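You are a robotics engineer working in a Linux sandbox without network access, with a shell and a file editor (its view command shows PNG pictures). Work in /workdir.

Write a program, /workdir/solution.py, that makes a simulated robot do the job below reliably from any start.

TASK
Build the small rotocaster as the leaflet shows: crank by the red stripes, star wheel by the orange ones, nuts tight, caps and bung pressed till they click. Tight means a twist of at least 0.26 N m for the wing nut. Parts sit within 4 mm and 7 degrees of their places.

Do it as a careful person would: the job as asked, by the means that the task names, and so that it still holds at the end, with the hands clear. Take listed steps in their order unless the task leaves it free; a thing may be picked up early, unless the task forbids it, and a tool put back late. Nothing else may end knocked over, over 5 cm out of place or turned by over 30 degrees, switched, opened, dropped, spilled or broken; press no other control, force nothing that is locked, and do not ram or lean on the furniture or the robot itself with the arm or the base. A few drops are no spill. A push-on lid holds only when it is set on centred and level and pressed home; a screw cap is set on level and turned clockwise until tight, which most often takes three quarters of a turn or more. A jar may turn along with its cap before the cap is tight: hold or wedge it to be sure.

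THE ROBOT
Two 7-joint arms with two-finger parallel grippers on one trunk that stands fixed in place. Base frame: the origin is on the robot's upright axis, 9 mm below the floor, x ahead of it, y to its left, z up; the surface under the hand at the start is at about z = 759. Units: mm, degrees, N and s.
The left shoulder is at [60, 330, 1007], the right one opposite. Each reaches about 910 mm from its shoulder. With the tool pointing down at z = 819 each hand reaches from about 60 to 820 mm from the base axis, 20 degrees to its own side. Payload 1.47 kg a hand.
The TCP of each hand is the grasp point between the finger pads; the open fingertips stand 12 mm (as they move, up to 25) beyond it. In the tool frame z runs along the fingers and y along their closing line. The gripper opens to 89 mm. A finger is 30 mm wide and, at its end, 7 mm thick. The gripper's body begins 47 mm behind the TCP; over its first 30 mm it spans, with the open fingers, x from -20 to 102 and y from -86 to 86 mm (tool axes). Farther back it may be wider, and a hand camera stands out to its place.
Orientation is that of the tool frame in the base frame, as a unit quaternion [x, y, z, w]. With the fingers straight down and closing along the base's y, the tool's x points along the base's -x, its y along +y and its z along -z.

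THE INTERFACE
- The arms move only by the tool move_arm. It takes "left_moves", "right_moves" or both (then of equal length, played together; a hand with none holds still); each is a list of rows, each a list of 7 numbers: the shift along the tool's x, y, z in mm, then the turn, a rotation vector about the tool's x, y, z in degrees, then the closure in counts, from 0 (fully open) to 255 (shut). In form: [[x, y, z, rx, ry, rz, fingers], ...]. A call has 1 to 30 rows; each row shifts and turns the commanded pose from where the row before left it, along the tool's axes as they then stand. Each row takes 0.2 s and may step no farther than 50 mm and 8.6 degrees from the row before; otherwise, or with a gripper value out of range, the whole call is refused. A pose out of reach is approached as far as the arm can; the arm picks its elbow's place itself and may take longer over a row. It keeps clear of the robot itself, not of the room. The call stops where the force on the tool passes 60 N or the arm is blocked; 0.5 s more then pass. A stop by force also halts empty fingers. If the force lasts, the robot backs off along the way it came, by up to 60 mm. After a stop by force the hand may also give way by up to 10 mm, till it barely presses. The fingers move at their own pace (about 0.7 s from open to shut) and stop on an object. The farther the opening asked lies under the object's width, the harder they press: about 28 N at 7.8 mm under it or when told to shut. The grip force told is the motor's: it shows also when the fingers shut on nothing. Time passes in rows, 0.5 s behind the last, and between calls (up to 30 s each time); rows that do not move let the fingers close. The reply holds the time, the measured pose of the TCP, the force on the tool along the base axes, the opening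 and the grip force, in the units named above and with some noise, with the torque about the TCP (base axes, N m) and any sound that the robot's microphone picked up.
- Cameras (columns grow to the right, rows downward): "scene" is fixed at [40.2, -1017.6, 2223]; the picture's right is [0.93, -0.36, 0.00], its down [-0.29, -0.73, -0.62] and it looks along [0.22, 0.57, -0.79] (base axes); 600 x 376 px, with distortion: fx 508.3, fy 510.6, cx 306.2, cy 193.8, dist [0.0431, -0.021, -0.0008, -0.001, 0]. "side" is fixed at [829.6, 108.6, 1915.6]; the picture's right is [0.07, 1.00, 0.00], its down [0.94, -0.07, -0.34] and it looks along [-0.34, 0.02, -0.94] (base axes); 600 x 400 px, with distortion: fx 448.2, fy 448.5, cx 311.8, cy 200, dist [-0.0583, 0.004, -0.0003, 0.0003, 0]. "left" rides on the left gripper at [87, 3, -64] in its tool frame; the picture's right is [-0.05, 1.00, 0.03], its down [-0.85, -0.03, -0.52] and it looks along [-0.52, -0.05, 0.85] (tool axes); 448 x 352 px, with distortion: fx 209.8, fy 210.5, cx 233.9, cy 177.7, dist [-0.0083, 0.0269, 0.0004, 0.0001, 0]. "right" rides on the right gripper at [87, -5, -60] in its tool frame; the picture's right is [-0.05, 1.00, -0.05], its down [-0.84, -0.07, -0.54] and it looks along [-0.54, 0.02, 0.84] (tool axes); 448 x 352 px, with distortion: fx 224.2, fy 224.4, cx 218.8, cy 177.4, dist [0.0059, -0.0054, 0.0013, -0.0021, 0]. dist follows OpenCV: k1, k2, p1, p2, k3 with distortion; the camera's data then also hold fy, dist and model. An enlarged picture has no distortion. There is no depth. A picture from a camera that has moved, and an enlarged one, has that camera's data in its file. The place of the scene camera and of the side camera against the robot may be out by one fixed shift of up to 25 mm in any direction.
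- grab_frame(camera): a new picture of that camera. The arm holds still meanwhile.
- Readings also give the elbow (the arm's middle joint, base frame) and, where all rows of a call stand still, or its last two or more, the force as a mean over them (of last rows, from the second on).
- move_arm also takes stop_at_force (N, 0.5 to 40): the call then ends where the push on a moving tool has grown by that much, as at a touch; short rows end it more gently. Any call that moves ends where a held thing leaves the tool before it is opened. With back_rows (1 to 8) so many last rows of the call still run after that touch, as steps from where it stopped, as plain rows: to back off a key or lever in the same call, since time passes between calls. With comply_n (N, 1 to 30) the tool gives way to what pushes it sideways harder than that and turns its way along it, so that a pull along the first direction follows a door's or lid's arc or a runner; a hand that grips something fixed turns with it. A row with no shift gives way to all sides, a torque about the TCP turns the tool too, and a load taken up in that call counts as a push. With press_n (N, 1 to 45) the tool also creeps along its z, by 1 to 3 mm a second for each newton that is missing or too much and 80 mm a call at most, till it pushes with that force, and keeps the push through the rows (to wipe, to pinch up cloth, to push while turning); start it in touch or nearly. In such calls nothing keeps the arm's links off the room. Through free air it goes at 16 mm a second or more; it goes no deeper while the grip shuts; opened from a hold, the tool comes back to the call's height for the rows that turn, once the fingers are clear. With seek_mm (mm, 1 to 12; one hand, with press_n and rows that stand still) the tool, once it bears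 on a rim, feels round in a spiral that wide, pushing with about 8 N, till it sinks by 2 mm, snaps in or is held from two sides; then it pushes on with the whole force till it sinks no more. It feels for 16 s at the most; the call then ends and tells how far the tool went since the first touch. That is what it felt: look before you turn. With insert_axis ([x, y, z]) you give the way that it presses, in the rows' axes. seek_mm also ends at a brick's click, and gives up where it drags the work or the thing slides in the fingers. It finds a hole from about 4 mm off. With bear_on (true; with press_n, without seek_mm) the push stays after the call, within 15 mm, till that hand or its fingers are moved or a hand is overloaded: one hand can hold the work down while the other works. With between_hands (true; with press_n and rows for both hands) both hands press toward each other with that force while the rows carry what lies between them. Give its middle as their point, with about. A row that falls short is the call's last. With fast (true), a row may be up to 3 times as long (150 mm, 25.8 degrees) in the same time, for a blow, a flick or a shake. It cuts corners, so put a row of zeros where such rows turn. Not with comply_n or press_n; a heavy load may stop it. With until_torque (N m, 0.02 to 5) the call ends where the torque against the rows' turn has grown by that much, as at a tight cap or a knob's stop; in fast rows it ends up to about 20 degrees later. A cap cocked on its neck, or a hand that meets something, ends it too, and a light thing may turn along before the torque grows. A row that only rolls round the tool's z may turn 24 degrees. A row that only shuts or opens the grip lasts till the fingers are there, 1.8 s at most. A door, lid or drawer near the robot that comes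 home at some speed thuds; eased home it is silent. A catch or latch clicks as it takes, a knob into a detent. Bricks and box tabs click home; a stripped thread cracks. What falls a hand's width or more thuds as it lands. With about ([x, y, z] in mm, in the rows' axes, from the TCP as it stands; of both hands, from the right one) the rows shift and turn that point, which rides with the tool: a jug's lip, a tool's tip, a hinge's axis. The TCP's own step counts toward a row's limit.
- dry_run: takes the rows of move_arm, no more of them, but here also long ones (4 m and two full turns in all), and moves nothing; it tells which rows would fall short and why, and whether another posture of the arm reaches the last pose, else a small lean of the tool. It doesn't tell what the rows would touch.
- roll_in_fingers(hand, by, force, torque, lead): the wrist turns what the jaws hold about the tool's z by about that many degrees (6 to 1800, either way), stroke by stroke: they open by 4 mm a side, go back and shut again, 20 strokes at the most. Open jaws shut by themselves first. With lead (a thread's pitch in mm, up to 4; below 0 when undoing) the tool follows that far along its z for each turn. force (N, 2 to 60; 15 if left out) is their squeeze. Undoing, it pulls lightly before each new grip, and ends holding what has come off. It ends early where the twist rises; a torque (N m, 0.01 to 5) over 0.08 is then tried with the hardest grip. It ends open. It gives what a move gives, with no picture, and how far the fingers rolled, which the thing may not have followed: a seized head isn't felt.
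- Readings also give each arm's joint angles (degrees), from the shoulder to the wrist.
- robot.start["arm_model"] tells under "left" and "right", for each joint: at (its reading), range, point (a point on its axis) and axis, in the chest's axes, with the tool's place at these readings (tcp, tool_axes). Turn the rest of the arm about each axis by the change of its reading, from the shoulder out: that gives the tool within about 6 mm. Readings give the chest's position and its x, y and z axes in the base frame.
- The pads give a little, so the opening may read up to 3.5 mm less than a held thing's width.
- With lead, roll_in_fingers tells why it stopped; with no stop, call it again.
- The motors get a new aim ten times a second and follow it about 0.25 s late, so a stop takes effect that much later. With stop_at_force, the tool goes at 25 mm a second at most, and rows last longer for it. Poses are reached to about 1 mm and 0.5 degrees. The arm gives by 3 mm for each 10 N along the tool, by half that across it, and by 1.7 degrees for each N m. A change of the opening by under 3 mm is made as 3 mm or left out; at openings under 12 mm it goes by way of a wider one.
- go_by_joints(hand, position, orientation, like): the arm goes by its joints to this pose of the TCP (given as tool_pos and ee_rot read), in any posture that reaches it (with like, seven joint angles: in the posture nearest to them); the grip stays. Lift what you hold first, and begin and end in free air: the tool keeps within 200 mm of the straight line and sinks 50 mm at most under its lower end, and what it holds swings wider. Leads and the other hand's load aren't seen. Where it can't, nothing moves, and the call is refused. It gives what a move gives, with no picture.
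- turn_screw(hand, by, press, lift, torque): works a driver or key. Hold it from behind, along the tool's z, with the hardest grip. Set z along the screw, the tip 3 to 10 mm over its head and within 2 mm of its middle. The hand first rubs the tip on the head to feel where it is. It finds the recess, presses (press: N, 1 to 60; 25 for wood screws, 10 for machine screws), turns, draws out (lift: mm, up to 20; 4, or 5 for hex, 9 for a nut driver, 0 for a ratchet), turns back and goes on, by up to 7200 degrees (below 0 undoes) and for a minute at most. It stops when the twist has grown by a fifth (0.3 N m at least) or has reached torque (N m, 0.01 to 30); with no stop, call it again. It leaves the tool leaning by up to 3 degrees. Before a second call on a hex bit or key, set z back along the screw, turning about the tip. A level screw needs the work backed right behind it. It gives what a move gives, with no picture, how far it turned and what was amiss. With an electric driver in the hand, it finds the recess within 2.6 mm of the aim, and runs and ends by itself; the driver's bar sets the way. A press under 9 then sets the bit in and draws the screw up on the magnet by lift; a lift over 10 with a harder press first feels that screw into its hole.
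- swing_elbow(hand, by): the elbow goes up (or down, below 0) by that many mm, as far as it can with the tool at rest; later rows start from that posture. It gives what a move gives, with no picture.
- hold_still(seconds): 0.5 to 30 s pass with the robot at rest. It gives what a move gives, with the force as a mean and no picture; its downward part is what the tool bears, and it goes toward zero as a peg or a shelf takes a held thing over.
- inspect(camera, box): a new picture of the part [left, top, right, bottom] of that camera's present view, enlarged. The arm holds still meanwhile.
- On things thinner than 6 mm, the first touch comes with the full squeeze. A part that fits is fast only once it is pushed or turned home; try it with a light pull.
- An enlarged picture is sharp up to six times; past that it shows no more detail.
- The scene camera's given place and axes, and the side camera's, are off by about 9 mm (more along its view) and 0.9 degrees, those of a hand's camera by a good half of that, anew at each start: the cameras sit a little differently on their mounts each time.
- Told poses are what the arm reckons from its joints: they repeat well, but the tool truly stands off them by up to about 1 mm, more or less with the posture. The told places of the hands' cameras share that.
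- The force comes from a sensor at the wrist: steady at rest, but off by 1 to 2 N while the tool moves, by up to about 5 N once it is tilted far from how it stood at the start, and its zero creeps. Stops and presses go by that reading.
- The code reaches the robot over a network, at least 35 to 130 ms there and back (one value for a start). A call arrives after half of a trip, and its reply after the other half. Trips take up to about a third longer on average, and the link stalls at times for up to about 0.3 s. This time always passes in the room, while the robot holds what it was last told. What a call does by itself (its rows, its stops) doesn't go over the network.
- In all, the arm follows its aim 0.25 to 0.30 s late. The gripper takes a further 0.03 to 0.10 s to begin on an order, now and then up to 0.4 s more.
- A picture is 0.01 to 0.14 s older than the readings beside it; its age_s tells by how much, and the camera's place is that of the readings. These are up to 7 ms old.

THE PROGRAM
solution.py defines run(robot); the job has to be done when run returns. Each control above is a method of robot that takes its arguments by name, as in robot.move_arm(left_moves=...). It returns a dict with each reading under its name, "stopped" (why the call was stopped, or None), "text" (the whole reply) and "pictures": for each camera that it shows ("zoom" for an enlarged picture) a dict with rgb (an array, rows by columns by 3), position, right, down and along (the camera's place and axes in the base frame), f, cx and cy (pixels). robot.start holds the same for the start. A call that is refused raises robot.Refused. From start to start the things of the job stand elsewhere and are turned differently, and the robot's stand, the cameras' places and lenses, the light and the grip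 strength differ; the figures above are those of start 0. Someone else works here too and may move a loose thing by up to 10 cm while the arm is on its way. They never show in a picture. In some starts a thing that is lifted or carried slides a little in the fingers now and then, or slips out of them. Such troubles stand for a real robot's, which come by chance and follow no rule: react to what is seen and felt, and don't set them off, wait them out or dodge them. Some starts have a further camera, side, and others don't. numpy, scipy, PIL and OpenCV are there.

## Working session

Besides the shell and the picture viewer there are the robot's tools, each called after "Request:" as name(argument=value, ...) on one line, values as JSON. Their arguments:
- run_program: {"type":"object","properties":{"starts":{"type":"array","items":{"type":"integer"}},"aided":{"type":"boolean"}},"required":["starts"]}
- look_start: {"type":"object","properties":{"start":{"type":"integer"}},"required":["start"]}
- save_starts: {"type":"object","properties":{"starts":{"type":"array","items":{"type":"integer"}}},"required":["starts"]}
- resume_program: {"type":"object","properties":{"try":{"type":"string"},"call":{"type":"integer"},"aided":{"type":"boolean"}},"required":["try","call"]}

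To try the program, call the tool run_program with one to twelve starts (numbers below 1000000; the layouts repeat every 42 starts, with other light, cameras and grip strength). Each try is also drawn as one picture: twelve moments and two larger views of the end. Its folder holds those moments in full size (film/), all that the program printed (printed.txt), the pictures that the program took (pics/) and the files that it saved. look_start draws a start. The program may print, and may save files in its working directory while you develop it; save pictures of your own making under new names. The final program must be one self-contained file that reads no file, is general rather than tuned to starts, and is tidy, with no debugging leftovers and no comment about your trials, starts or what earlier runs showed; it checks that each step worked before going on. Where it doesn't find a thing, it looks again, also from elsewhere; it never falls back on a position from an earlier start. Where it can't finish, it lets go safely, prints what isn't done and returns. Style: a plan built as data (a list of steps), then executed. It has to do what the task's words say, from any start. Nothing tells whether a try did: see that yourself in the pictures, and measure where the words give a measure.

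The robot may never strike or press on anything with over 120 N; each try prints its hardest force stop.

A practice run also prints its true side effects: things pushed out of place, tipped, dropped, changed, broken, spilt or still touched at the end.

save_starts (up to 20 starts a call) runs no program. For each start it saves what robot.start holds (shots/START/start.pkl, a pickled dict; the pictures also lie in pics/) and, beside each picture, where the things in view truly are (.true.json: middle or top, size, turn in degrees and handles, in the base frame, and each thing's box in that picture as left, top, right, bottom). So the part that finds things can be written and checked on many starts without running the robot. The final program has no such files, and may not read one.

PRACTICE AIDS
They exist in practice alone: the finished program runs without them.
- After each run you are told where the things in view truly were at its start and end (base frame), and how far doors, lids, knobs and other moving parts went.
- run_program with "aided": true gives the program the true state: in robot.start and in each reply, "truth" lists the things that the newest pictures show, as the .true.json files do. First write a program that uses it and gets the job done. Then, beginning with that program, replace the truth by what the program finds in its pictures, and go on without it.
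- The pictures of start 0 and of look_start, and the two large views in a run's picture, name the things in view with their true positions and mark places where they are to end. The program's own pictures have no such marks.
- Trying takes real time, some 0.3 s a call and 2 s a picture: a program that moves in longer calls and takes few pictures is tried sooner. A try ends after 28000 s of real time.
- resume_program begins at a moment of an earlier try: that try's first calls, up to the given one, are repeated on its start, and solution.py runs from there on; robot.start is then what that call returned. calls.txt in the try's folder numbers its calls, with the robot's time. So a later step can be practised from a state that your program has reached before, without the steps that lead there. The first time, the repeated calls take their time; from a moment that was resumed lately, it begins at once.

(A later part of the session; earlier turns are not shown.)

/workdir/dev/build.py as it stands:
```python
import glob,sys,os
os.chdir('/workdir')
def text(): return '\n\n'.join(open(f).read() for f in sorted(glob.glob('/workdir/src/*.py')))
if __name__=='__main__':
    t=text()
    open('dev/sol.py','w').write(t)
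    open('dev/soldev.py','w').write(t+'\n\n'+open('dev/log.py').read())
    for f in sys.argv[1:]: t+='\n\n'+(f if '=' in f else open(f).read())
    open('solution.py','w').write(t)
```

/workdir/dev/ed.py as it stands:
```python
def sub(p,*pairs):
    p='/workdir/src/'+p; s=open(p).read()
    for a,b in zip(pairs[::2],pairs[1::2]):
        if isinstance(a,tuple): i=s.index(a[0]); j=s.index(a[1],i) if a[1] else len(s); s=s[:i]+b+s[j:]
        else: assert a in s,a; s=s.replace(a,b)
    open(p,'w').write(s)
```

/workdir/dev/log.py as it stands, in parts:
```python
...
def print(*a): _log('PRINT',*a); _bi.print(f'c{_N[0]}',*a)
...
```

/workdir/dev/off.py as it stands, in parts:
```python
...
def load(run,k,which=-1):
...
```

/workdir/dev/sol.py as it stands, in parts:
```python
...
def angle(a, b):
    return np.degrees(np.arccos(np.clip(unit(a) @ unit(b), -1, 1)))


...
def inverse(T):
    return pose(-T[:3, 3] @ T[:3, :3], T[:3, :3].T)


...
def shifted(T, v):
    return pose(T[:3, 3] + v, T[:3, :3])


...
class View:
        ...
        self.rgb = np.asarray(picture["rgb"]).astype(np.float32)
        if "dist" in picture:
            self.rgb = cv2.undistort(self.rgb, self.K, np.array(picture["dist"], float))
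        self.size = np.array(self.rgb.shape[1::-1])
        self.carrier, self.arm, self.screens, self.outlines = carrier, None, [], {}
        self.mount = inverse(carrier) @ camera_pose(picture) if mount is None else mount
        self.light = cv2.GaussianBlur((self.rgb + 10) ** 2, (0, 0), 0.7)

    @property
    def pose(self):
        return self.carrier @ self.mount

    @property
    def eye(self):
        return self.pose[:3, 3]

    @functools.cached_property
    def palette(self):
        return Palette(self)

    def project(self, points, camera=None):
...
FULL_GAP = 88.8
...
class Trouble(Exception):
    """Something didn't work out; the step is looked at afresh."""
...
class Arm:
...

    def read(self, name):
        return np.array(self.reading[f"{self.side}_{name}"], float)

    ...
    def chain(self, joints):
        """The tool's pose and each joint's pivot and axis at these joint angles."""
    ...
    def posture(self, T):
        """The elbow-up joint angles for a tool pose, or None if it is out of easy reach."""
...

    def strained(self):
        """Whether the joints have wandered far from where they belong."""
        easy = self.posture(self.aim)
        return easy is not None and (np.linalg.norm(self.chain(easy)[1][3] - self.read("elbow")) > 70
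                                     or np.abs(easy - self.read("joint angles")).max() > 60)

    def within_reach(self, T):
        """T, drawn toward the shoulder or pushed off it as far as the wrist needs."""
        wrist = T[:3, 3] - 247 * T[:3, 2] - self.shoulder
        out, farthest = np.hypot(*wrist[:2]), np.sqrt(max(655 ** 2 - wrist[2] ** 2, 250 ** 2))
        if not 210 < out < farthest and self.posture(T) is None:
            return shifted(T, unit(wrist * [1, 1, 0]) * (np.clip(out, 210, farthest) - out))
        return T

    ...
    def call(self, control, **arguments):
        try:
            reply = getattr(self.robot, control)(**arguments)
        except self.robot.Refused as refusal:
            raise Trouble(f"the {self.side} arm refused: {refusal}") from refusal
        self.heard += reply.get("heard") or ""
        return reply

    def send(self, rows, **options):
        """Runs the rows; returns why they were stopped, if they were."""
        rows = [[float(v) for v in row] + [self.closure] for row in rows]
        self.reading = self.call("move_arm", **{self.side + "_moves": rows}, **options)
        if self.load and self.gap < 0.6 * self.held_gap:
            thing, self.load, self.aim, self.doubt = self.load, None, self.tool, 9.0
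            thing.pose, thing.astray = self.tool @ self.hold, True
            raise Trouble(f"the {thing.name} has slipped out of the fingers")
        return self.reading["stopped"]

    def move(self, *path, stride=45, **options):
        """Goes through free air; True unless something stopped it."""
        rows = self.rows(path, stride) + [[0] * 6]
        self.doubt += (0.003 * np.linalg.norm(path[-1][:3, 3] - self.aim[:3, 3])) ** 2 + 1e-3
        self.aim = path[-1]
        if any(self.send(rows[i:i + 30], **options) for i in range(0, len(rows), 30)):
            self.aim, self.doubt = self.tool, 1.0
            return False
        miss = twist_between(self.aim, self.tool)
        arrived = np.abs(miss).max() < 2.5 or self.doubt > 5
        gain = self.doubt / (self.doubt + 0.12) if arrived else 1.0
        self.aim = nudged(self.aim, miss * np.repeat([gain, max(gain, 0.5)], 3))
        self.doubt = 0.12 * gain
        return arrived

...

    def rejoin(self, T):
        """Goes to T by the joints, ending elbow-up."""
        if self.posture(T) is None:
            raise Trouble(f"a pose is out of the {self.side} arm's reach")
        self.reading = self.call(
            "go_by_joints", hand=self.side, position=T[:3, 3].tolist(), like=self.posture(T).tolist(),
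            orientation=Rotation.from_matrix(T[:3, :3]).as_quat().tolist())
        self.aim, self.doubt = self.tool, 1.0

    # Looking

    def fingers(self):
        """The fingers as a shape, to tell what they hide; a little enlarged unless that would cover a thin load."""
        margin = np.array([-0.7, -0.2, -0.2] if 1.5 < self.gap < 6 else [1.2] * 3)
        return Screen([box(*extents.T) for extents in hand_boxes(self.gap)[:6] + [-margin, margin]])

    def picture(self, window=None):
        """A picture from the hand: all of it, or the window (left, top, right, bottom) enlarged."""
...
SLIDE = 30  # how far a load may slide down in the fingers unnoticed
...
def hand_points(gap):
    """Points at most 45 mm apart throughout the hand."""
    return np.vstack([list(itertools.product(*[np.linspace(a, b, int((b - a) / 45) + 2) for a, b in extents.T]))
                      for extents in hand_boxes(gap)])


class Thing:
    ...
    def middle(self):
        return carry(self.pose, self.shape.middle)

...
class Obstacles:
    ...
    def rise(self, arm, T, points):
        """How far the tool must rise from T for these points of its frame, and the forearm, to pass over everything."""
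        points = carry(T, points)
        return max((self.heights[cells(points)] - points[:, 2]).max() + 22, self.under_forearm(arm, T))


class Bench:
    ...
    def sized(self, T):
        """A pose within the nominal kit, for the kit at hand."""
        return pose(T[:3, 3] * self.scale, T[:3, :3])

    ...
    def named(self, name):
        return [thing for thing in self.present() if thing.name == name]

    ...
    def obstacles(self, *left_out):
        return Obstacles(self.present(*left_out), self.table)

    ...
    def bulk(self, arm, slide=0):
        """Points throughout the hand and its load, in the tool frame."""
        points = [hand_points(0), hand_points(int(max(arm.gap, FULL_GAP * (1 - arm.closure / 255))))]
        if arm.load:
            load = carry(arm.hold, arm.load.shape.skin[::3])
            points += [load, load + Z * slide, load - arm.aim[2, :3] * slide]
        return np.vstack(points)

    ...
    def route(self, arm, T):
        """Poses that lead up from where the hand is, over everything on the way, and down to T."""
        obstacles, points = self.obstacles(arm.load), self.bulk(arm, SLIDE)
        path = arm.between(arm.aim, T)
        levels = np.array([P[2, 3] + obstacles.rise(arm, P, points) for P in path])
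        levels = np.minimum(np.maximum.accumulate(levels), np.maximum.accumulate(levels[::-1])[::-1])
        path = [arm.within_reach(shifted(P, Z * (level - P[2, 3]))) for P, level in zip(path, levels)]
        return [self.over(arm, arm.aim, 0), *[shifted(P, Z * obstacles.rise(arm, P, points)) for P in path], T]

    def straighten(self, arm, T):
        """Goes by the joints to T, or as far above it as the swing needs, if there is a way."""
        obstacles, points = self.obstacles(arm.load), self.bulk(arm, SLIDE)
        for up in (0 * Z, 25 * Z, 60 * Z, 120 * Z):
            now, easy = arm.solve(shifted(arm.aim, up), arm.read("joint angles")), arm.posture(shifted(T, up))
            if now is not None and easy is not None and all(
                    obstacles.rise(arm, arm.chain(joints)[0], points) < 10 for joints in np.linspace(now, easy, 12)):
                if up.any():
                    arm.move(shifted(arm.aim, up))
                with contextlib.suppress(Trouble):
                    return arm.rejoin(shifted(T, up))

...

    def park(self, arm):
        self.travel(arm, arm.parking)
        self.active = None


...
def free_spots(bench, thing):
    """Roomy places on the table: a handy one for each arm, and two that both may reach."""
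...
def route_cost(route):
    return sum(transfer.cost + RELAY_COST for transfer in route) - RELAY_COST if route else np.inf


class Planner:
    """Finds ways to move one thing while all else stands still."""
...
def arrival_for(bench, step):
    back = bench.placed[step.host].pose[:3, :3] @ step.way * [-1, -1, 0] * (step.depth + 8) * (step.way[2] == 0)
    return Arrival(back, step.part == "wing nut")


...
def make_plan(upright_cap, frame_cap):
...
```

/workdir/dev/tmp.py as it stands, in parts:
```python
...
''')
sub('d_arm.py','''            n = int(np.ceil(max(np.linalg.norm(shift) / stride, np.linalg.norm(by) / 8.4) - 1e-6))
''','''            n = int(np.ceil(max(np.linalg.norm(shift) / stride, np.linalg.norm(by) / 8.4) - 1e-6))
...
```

```bash
cd /workdir/dev; python3 - <<'E'
from ed import sub
sub('e_bench.py',
('    def straighten(','    def park('),
'''    def swing(self, arm, T, obstacles):
        """Goes to T by the joints, if their plain way there is short and clear; True if it did."""
        now, easy, points = arm.read("joint angles"), arm.posture(T), self.bulk(arm, SLIDE)
        if easy is None:
            return False
        tools = np.array([arm.chain(joints)[0] for joints in np.linspace(now, easy, int(np.abs(easy - now).max() / 3) + 2)])
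        track, line = tools[:, :3, 3], np.linspace(tools[0, :3, 3], tools[-1, :3, 3], len(tools))
        if (np.linalg.norm(track - line, axis=1).max() < 170 and track[:, 2].min() > line[:, 2].min() - 35
                and all(obstacles.rise(arm, P, points) < 10 for P in tools)):
            return arm.rejoin(T)
        return False

    def travel(self, arm, T):
        """Takes the hand to T, a pose with free air above it, once the other arm is out of the way.

        Long stretches are gone by the joints, which keeps the elbow up.
        """
        if self.active not in (None, arm):
            self.park(self.active)
        self.active, obstacles = arm, self.obstacles(arm.load)
        raised, *path = self.route(arm, T)
        if np.linalg.norm((raised - arm.aim)[:3, 3]) > 5 or not arm.load and abs(arm.gap - arm.wanted_gap) > 5:
            arm.move(raised)
        while path:
            gone = next((n for n in range(len(path), 4, -1) if self.swing(arm, path[n - 1], obstacles)), 0)
            if not gone and not arm.move(*path[:5]) and len(path) <= 5:
                raise Trouble(f"the {arm.side} arm was held up on its way")
            del path[:gone or 5]

''',
'''hand_points(int(max(arm.gap, FULL_GAP * (1 - arm.closure / 255))))]''','''hand_points(int(max(arm.gap, arm.wanted_gap)))]''',
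'''        levels = np.array([P[2, 3] + obstacles.rise(arm, P, points) for P in path])
''','''        levels = np.array([P[2, 3] + obstacles.rise(arm, shifted(P, -15 * Z), points) for P in path])
''')
sub('d_arm.py',
('    def strained(','    def within_reach('),'',
'''    def read(self, name):''','''    @property
    def wanted_gap(self):
        return FULL_GAP * (1 - self.closure / 255)

    def read(self, name):''',
('    def send(','    def move('),
'''    def note(self, reading):
        """Takes in the reply to a move; returns why the move was stopped, if it was."""
        self.reading = reading
        if self.load and self.gap < 0.6 * self.held_gap:
            thing, self.load, self.aim, self.doubt = self.load, None, self.tool, 9.0
            thing.pose, thing.astray = self.tool @ self.hold, True
            raise Trouble(f"the {thing.name} has slipped out of the fingers")
        return reading["stopped"]

    def send(self, rows, **options):
        rows = [[float(v) for v in row] + [self.closure] for row in rows]
        return self.note(self.call("move_arm", **{self.side + "_moves": rows}, **options))

''',
('    def rejoin(','    # Looking'),
'''    def rejoin(self, T):
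        """Goes to T by the joints, ending elbow-up; False if there is no way."""
        try:
            reading = self.call("go_by_joints", hand=self.side, position=T[:3, 3].tolist(), like=self.posture(T).tolist(),
                                orientation=Rotation.from_matrix(T[:3, :3]).as_quat().tolist())
        except Trouble:
            return False
        stopped = self.note(reading)
        self.aim, self.doubt = self.tool, 1.0
        if stopped:
            raise Trouble(f"the {self.side} arm was held up on its way")
        return True

''')
E
cd ..;  python3 dev/build.py dev/log.py "_LIMIT=12000"; cd dev; cat > pl.py <<'E'
from off import *
import sol
def plan(b,label,verbose=True):
    step=[s for s in make_plan(*b.caps) if s.label==label][0]; t=time.time()
    goal, route, thing = b.placed[step.host].pose @ b.sized(step.at), [], None
    planners = [Planner(b, part) for part in b.named(step.part) if not part.host]
    for legs, good_enough in ((1, 0), (2, 30), (3, 1000)):
        for planner in planners if route_cost(route) > good_enough else ():
            better = planner.route([goal], arrival_for(b, step), legs, route_cost(route))
            route, thing = (better, planner.thing) if better else (route, thing)
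    print(label,'goal',goal[:3,3].round(),[p.thing.middle[:2].round() for p in planners],round(time.time()-t,1),*[f"{p.arm.side[0]}{p.cost:.0f}{[int(round(angle((T@inverse(p.hold))[:3,2],-Z))) for T in(p.start,p.goal)]}{p.goal[:2,3].round()}" for p in route])
    return planners
if __name__=='__main__':
  for r,k,l in[(26,6,"red-side upright's cap"),(26,6,"plain-side upright's cap"),(26,10,"plain-side upright's cap"),(26,8,"plain-side frame cap")]:
    b,V=load(r,k,l); P=plan(b,l); print('  spots',[s[:2] for s in free_spots(b,P[0].thing)])
E
python3 pl.py | sed 's/array//g'
```

```text
red-side upright's cap goal [319. 104. 901.] [([ 549., -323.]), ([ 493., -248.])] 14.5
  spots [([ 290., -120.]), ([ 350., -135.]), ([550., 195.]), ([ 530., -325.])]
plain-side upright's cap goal [536. -58. 901.] [([1012., -670.])] 13.5
  spots [([ 285., -115.]), ([ 345., -130.]), ([550., 195.]), ([ 520., -265.])]
plain-side upright's cap goal [396.  14. 879.] [([  584., -1011.])] 12.9
  spots [([ 360., -160.]), ([ 345., -100.]), ([450., 265.]), ([ 400., -515.])]
plain-side frame cap goal [654. -48. 892.] [([ 510., -361.])] 6.6 r4[0, 0][ 338. -158.] r25[60, 30][ 345. -165.] r2[0, 0][654. -48.]
  spots [([ 345., -165.]), ([ 335., -225.]), ([490., 200.]), ([ 375., -620.])]
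```

```bash
cd /workdir; ls; ls src dev; wc -l src/*; cat src/a_geometry.py src/b_parts.py
```

```text
dev
pics
runs
shots
solution.py
src
start0
dev:
build.py
cols.py
dimfit.py
dims.py
ed.py
fa.py
fit_board.py
fit_parts.py
leaf.png
lg.sh
lib0.py
log.py
meet.py
mont.py
mount0.pkl
nuts.sh
off.py
ortho.py
pl.py
plan_all.py
show.py
sol.py
soldev.py
stat.py
sv.py
t1.py
t2.py
t3.py
t4.py
t_.py
t_survey.py
tmp.py
tmp2.py
tx.py
x1.py
x2.py
x3.py

src:
a_geometry.py
b_parts.py
c_vision.py
cc_spotting.py
d_arm.py
e_bench.py
f_survey.py
g_planning.py
h_handling.py
hh_finishing.py
i_plan.py
   233 src/a_geometry.py
   101 src/b_parts.py
   199 src/c_vision.py
   214 src/cc_spotting.py
   317 src/d_arm.py
   185 src/e_bench.py
   312 src/f_survey.py
   201 src/g_planning.py
   249 src/h_handling.py
   183 src/hh_finishing.py
    99 src/i_plan.py
  2293 total
import collections
import contextlib
import functools
import itertools

import cv2
import numpy as np
from scipy.optimize import least_squares
from scipy.spatial import cKDTree
from scipy.spatial.transform import Rotation

cv2.setNumThreads(1)

# ---------------------------------------------------------------------------
# Poses and solids (mm and degrees throughout)
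# ---------------------------------------------------------------------------

X, Y, Z = np.eye(3)
BEVEL = 0.15


def unit(v):
    v = np.asarray(v, float)
    return v / np.maximum(np.linalg.norm(v, axis=-1, keepdims=True), 1e-12)


def turn(rotvec):
    """Rotation matrix of a rotation vector given in degrees."""
    return cv2.Rodrigues(np.radians(np.asarray(rotvec, float)))[0]


def rotvec(R):
    return Rotation.from_matrix(R[:3, :3]).as_rotvec(degrees=True)


def angle(a, b):
    return np.degrees(np.arccos(np.clip(unit(a) @ unit(b), -1, 1)))


def heading(v):
    return np.degrees(np.arctan2(v[1], v[0]))


def wrap(degrees):
    return (degrees + 180) % 360 - 180


def pose(p=(0, 0, 0), R=np.eye(3)):
    T = np.eye(4)
    T[:3, :3], T[:3, 3] = R, p
    return T


def inverse(T):
    return pose(-T[:3, 3] @ T[:3, :3], T[:3, :3].T)


def carry(T, points):
    """Points of frame T in the frame that T is given in."""
    return np.asarray(points) @ T[:3, :3].T + T[:3, 3]


def shifted(T, v):
    return pose(T[:3, 3] + v, T[:3, :3])


def nudged(T, twist):
    """T after a shift and a turn about its own origin, both along the outer axes."""
    return pose(T[:3, 3] + twist[:3], turn(twist[3:]) @ T[:3, :3])


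def twist_between(A, B):
    return np.r_[B[:3, 3] - A[:3, 3], rotvec(B[:3, :3] @ A[:3, :3].T)]


class Solid:
    """A convex body through two or more matching outlines, less its convex holes."""

    def __init__(self, outlines, colour=None, holes=(), smooth=False):
        self.outlines, self.colour, self.holes, self.smooth = np.array(outlines, float), colour, holes, smooth
        self.vertices = self.outlines.reshape(-1, 3)
        self.middle = self.vertices.mean(0)
        self.radius = np.linalg.norm(self.vertices - self.middle, axis=1).max()
        a, b = self.outlines[:-1], self.outlines[1:]
        end = np.cross(a[0, 1] - a[0, 0], a[0, 2] - a[0, 1])
        normals = unit(np.vstack([end, *np.cross(np.roll(a, -1, 1) - a, b - a), end]))
        anchors = np.vstack([a[0, 0], *a, b[-1, 0]])
        self.normals = normals * np.sign(((anchors - self.middle) * normals).sum(1))[:, None]
        self.offsets = (self.normals * anchors).sum(1)

    def scaled(self, k):
        return Solid(self.outlines * k, self.colour, [hole.scaled(k) for hole in self.holes], self.smooth)

    def moved(self, T):
        return Solid(carry(T, self.outlines), self.colour, [hole.moved(T) for hole in self.holes], self.smooth)

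    def edges(self):
        """Yields (start, end, normal of one face, normal of the other, is rounded off)."""
        n = self.outlines.shape[1]
        faces = [[self.normals[0]] * n, *self.normals[1:-1].reshape(-1, n, 3), [self.normals[-1]] * n]
        for (k, outline), i in itertools.product(enumerate(self.outlines), range(n)):
            yield outline[i], outline[(i + 1) % n], faces[k][i], faces[k + 1][i], False
            if k:
                yield self.outlines[k - 1, i], outline[i], faces[k][i], faces[k][i - 1], self.smooth
        for hole in self.holes:
            for start, end, one, other, _ in list(hole.edges()):
                if abs(self.outside((start + end) / 2)) < 1e-3:
                    mouth, wall = sorted((one, other), key=lambda side: -self.outside((start + end + side) / 2))
                    yield start, end, -wall, mouth, False

    def outside(self, points):
        """About how far the points lie outside the body; holes count as filled."""
        return (points @ self.normals.T - self.offsets).max(-1)

    def contains(self, points):
        inside = self.outside(points) < 0
        for hole in self.holes:
            inside &= hole.outside(points) > 0
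        return inside

    def crossing(self, points, rays):
        """Where points + t * rays enter and leave the body."""
        speed = rays @ self.normals.T
        speed[np.abs(speed) < 1e-9] = 1e-9
        t = (self.offsets - points @ self.normals.T) / speed
        return np.where(speed < 0, t, -np.inf).max(1), np.where(speed > 0, t, np.inf).min(1)

    def hides(self, points, eye):
        """Which points can't be seen from the eye because of this body."""
        rays = eye - points
        length = np.linalg.norm(rays, axis=1)
        rays = rays / length[:, None]
        hidden = np.linalg.norm(np.cross(self.middle - points, rays), axis=1) < self.radius
        if hidden.any():
            points, rays = points[hidden], rays[hidden]
            enter, leave = self.crossing(points, rays)
            enter, leave = np.maximum(enter, 0), np.minimum(leave, length[hidden])
            through = leave - enter
            for hole in self.holes:
                a, b = hole.crossing(points, rays)
                through -= np.maximum(np.minimum(b, leave) - np.maximum(a, enter), 0)
            hidden[hidden] = through > 0.1
        return hidden


def loft(axis, sections, colour=None, holes=(), smooth=False):
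    """A solid along "x", "y" or "z"; sections maps places on that axis to outlines across it."""
    return Solid([np.insert(np.array(outline, float), "xyz".index(axis), at, axis=1)
                  for at, outline in sections.items()], colour, holes, smooth)


def prism(axis, outline, span, colour=None, holes=()):
    return loft(axis, dict.fromkeys(span, outline), colour, holes)


def rectangle(u, v):
    u, v = [(-w / 2, w / 2) if np.isscalar(w) else w for w in (u, v)]
    return [(u[0], v[0]), (u[1], v[0]), (u[1], v[1]), (u[0], v[1])]


def box(x, y, z, colour=None, holes=()):
    """Each extent is a (from, to) pair or a size centred on zero."""
    return prism("z", rectangle(x, y), (-z / 2, z / 2) if np.isscalar(z) else z, colour, holes)


def lathed(axis, diameters, colour=None, at=(0, 0), holes=()):
    """A round solid; diameters maps places on its axis to its diameter there."""
    a = np.linspace(0, 2 * np.pi, 20, endpoint=False)
    circle = np.c_[np.cos(a), np.sin(a)] * 0.503
    return loft(axis, {place: circle * size + at for place, size in diameters.items()}, colour, holes, True)


def rod(axis, diameter, span, colour=None, at=(0, 0), holes=()):
    return lathed(axis, dict.fromkeys(span, diameter), colour, at, holes)


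def mirrored(axis, *solids):
    flip = 1 - 2 * np.eye(3)["xyz".index(axis)]
    return list(solids) + [solid.scaled(flip) for solid in solids]


class Screen:
    """Solids that may stand in the way of a view."""

    def __init__(self, solids):
        self.solids = solids
        self.vertices = np.vstack([solid.vertices for solid in solids])
        ends = np.cumsum([len(solid.vertices) for solid in solids])
        self.spans = [slice(end - len(solid.vertices), end) for solid, end in zip(solids, ends)]
        self.middle = (self.vertices.min(0) + self.vertices.max(0)) / 2
        self.radius = np.linalg.norm(self.vertices - self.middle, axis=1).max()

    def contains(self, points):
        return np.any([solid.contains(points) for solid in self.solids], axis=0)

    def hides(self, points, eye):
        return np.any([solid.hides(points, eye) for solid in self.solids], axis=0)


class Shape(Screen):
    """A thing made of solids, with points spread along its edges."""

    def __init__(self, solids, scale=1.0):
        super().__init__([solid.scaled(scale) for solid in solids])
        self.spacing = np.clip(self.radius / 25, 1.0, 3.0)
        self._sample_edges(self.spacing)
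        self.skin = np.vstack([self.vertices, self.points[::2]])
        self.normals = np.vstack([solid.normals for solid in self.solids])
        self.offsets = np.concatenate([solid.offsets for solid in self.solids])
        self.first_planes = np.cumsum([0] + [len(solid.offsets) for solid in self.solids[:-1]])

    def outside(self, points):
        """About how far the nearest of the points is from the shape; holes count as filled."""
        return np.maximum.reduceat(points @ self.normals.T - self.offsets, self.first_planes, axis=1).min()

    def _sample_edges(self, spacing):
        edges = [edge + (solid.colour,) for solid in self.solids for edge in solid.edges()]
        start, end, one, other, smooth, colour = map(np.array, zip(*edges))
        counts = np.ceil(np.linalg.norm(end - start, axis=1) / spacing - 0.25).astype(int)
        index = np.repeat(np.arange(len(edges)), counts)
        share = np.concatenate([(np.arange(n) + 0.5) / max(n, 1) for n in counts])
        points = start[index] + share[:, None] * (end - start)[index]
        one, other = one[index], other[index]
        across = unit(one - other) * 0.08
        free = ~(self.contains(points + across) | self.contains(points - across))
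        index = index[free]
        self.index, self.share = index, share[free]
        self.points, self.tangents = points[free], unit(end - start)[index]
        self.sides = np.stack([one[free], other[free]], 1)
        self.smooth, self.colours = smooth[index], colour[index]
        outer = np.all([solid.outside(self.points + side * 0.05) > 0 for solid in self.solids
                        for side in self.sides.transpose(1, 0, 2)], axis=0)
        self.points -= BEVEL * self.sides.sum(1) * (outer & ~self.smooth)[:, None]
# ---------------------------------------------------------------------------
# The kit, at its nominal size
# ---------------------------------------------------------------------------


def fork(floor, y, colour):
    """The two prongs of an open bearing."""
    outline = [(4.4, floor), (14, floor), (14, floor + 9), (6.4, floor + 9), (4.4, floor + 7)]
    return mirrored("x", prism("y", outline, y, colour))


def axles(axis, root, drive):
    """A frame's stub axles; the one toward `drive` (+1 or -1) has a collar and a square end."""
    def stub(diameter, start, end, sign=drive):
        return rod(axis, diameter, (sign * start, sign * end), "steel", at=(0, 18))

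    square, tip = rectangle(8, (14, 22)), rectangle(5, (15.5, 20.5))
    start, shoulder, collar, plain_end = root
    return [stub(14, start, shoulder), stub(14, start, shoulder, -drive), stub(8, shoulder, collar),
            stub(8, shoulder, plain_end, -drive), stub(11, collar, collar + 4),
            loft(axis, {drive * (collar + 4): square, drive * (collar + 20): square, drive * (collar + 22): tip},
                 "steel")]


SOLIDS = {
    "board": [
        box(339.8, 219.6, (3.4, 21), "wood",
            holes=[*mirrored("y", box(81, (49.6, 86.6), (9, 21))), rod("z", 14.5, (7, 21), at=(22, 0))]),
        *mirrored("x", box((73.8, 106.1), 202.3, (21, 25), "slate"),
                  box((111.3, 148.9), 95.4, (21, 43), "pale", holes=[box((122.4, 137.8), 60.7, (21, 43))])),
        box((152.2, 167.3), 212.3, (21, 21.3), "red"), box(120.6, (-106.4, -92), (21, 21.3), "orange")],
    "rack": [box(230, 90, (0, 26), "wood",
                 holes=[box((-55.3, -7), 15.3, (18, 26)), box((22, 38), 61.5, (8, 26)), box((82, 98), 61.5, (8, 26))])],
    "peg": [lathed("z", {0: 12, 1: 14, 46: 14, 47: 12}, "ochre")],
    "rest": [box(79.6, 35.6, (0, 118.6), "green")],
    "upright": [
        prism("y", [(-30, 0), (30, 0), (30, 46), (14, 124), (-14, 124), (-30, 46)], (-7.5, 7.5), "pale"),
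        box(28, 15, (124, 133), "pale"), *fork(133, (-7.5, 7.5), "pale")],
    "outer frame": [
        *mirrored("x", box((99.4, 113.6), 170.2, (0, 27.6), "pale")),
        *mirrored("y", box(198.8, (71.1, 85.1), (0, 13.8), "pale"), *fork(13.8, (71.1, 85.1), "white")),
        box((100.3, 112.7), 166.4, (27.6, 27.9), "red"), *axles("x", (113.6, 120.8, 139, 141), 1)],
    "inner frame": [
        *mirrored("x", box((63.2, 75.2), 116.2, (0, 13.8), "pale"),
                  lathed("z", {13.8: 6, 67.5: 6, 69: 4}, "steel", at=(50.2, 0))),
        *mirrored("y", box(126.4, (46.1, 58.2), (0, 25.6), "pale")),
        box(126.4, 68, (0, 13.8), "wood", holes=[box(71, 55.2, (6, 13.8))]),
        box(122.4, (-57.3, -47), (25.6, 25.9), "orange"), *axles("y", (58.2, 68.5, 87, 88), -1)],
    "crank": [box((0, 15.6), 17.8, 17.8, "red", holes=[prism("x", rectangle(8.4, 8.4), (0, 15.6))]),
              box((9, 15.6), (-61.4, -8.9), 17.8, "red"), rod("x", 17.8, (15.6, 52.8), "black", at=(-52, 0))],
    "star wheel": [
        box(18, 14, 18, "orange", holes=[prism("y", rectangle(8.5, 8.5), (-7, 7))]),
        *mirrored("x", *mirrored("z", prism("y", [(9, 4.8), (21.2, 17), (17, 21.2), (4.8, 9)], (-7, 7),
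                                            "orange")))],
    "lower mould": [
        box(69.8, 53.8, (0, 21.8), "white", holes=[rod("z", 34.8, (8, 21.8))]),
        *mirrored("x", *mirrored("y", lathed("z", {21.8: 8.8, 27: 5.3}, "white", at=(27, 19))))],
    "upper mould": [box(69.8, 53.8, (0, 21.8), "white",
                        holes=[rod("z", 13, (14, 21.8)), rod("z", 34.8, (0, 14))])],
    "batten": [box(128, 32, (0, 10), "brown",
                   holes=[rod("z", 20.8, (0, 10)), *mirrored("x", rod("z", 7, (0, 10), at=(50.2, 0)))])],
    "wing nut": [
        rod("z", 19.4, (0, 2.2), "steel", holes=[rod("z", 6.7, (0, 2.2))]),
        rod("z", 13.3, (2.2, 10.2), "steel", holes=[rod("z", 6.7, (2.2, 10.2))]),
        *mirrored("x", prism("y", [(5.3, 2), (12.3, 4.4), (18.7, 10.9), (18.7, 17.9), (16.2, 21.4), (10.4, 21.4),
                                   (5.3, 10)], (-1.55, 1.55), "steel"))],
    "bung": [rod("z", 12.6, (-6, 0), "yellow"), lathed("z", {0: 18, 24.1: 18, 26.2: 14}, "yellow")],
}
SOLIDS.update({colour + " cap": [box(38.6, 14.2, (8, 19.8), colour),
                                 *mirrored("x", box((14.5, 19.3), 14.2, (0, 8), colour))]
               for colour in ("blue", "black")})
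IN_RACK = [("upright", pose((x, 0, 8), turn(Z * 90))) for x in (30, 90)] + [("bung", pose((-90, 0, 26)))]
SOLIDS["full rack"] = SOLIDS["rack"] + [solid.moved(T) for name, T in IN_RACK for solid in SOLIDS[name]]
RACK_PLACES = IN_RACK + [("star wheel", pose((-31, 0, 39.7)))]
SOLIDS["leaflet"] = [prism("y", [(0, 0), (4, 0), (139, 290), (135, 290)], (-207, 207), "paper"),
                     box((4, 188), 414, (0, 2), "paper")]
# The leaflet's drawing of the finished job from above: x runs to its right, y up the page.
TOP_VIEW = pose((22, -134, 47), np.column_stack([-Y, unit([135, 0, 290]), unit([-290, 0, 135])]))

# For each kind of thing: how many there are, the colour it is spotted by, the turns that leave it
# unchanged, the axes that point up as it is laid out, and those that may do so after a fall.
ROUND = [turn(Z * a) for a in range(0, 360, 30)]
SINGLE, HALF_TURN = ROUND[:1], ROUND[::6]
BRICK = [A @ B for A in HALF_TURN for B in (np.eye(3), turn(X * 180))]
Kind = collections.namedtuple("Kind", "count colour symmetry ups odd_ups", defaults=([Z], []))
KINDS = {
    "outer frame": Kind(1, "red", SINGLE),
    "inner frame": Kind(1, "orange", SINGLE),
    "rest": Kind(2, "green", BRICK, [Z], [Y, X]),
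    "upright": Kind(2, "pale", HALF_TURN, [Z], [Y]),
    "bung": Kind(1, "yellow", ROUND, [Z], [X, -Z]),
    "batten": Kind(1, "brown", BRICK, [Z], [Y]),
    "crank": Kind(1, "red", SINGLE, [Z], [-Z, unit([1, -0.17, 0])]),
    "star wheel": Kind(1, "orange", [A @ turn(Y * a) for A in BRICK for a in (0, 90)], [Z, Y]),
    "upper mould": Kind(1, "white", HALF_TURN, [Z], [Y, X, -Z]),
    "lower mould": Kind(1, "white", HALF_TURN, [Z], [Y, X, -Z]),
    "peg": Kind(1, "ochre", [A @ B for A in ROUND for B in BRICK[:2]], [Z], [X]),
    "blue cap": Kind(2, "blue", HALF_TURN, [Z, Y], [X, -Z]),
    "black cap": Kind(2, "black", HALF_TURN, [Z, Y], [X, -Z]),
    "wing nut": Kind(2, "steel", HALF_TURN, [Z], [unit([0, 1, -0.41])]),
}
```

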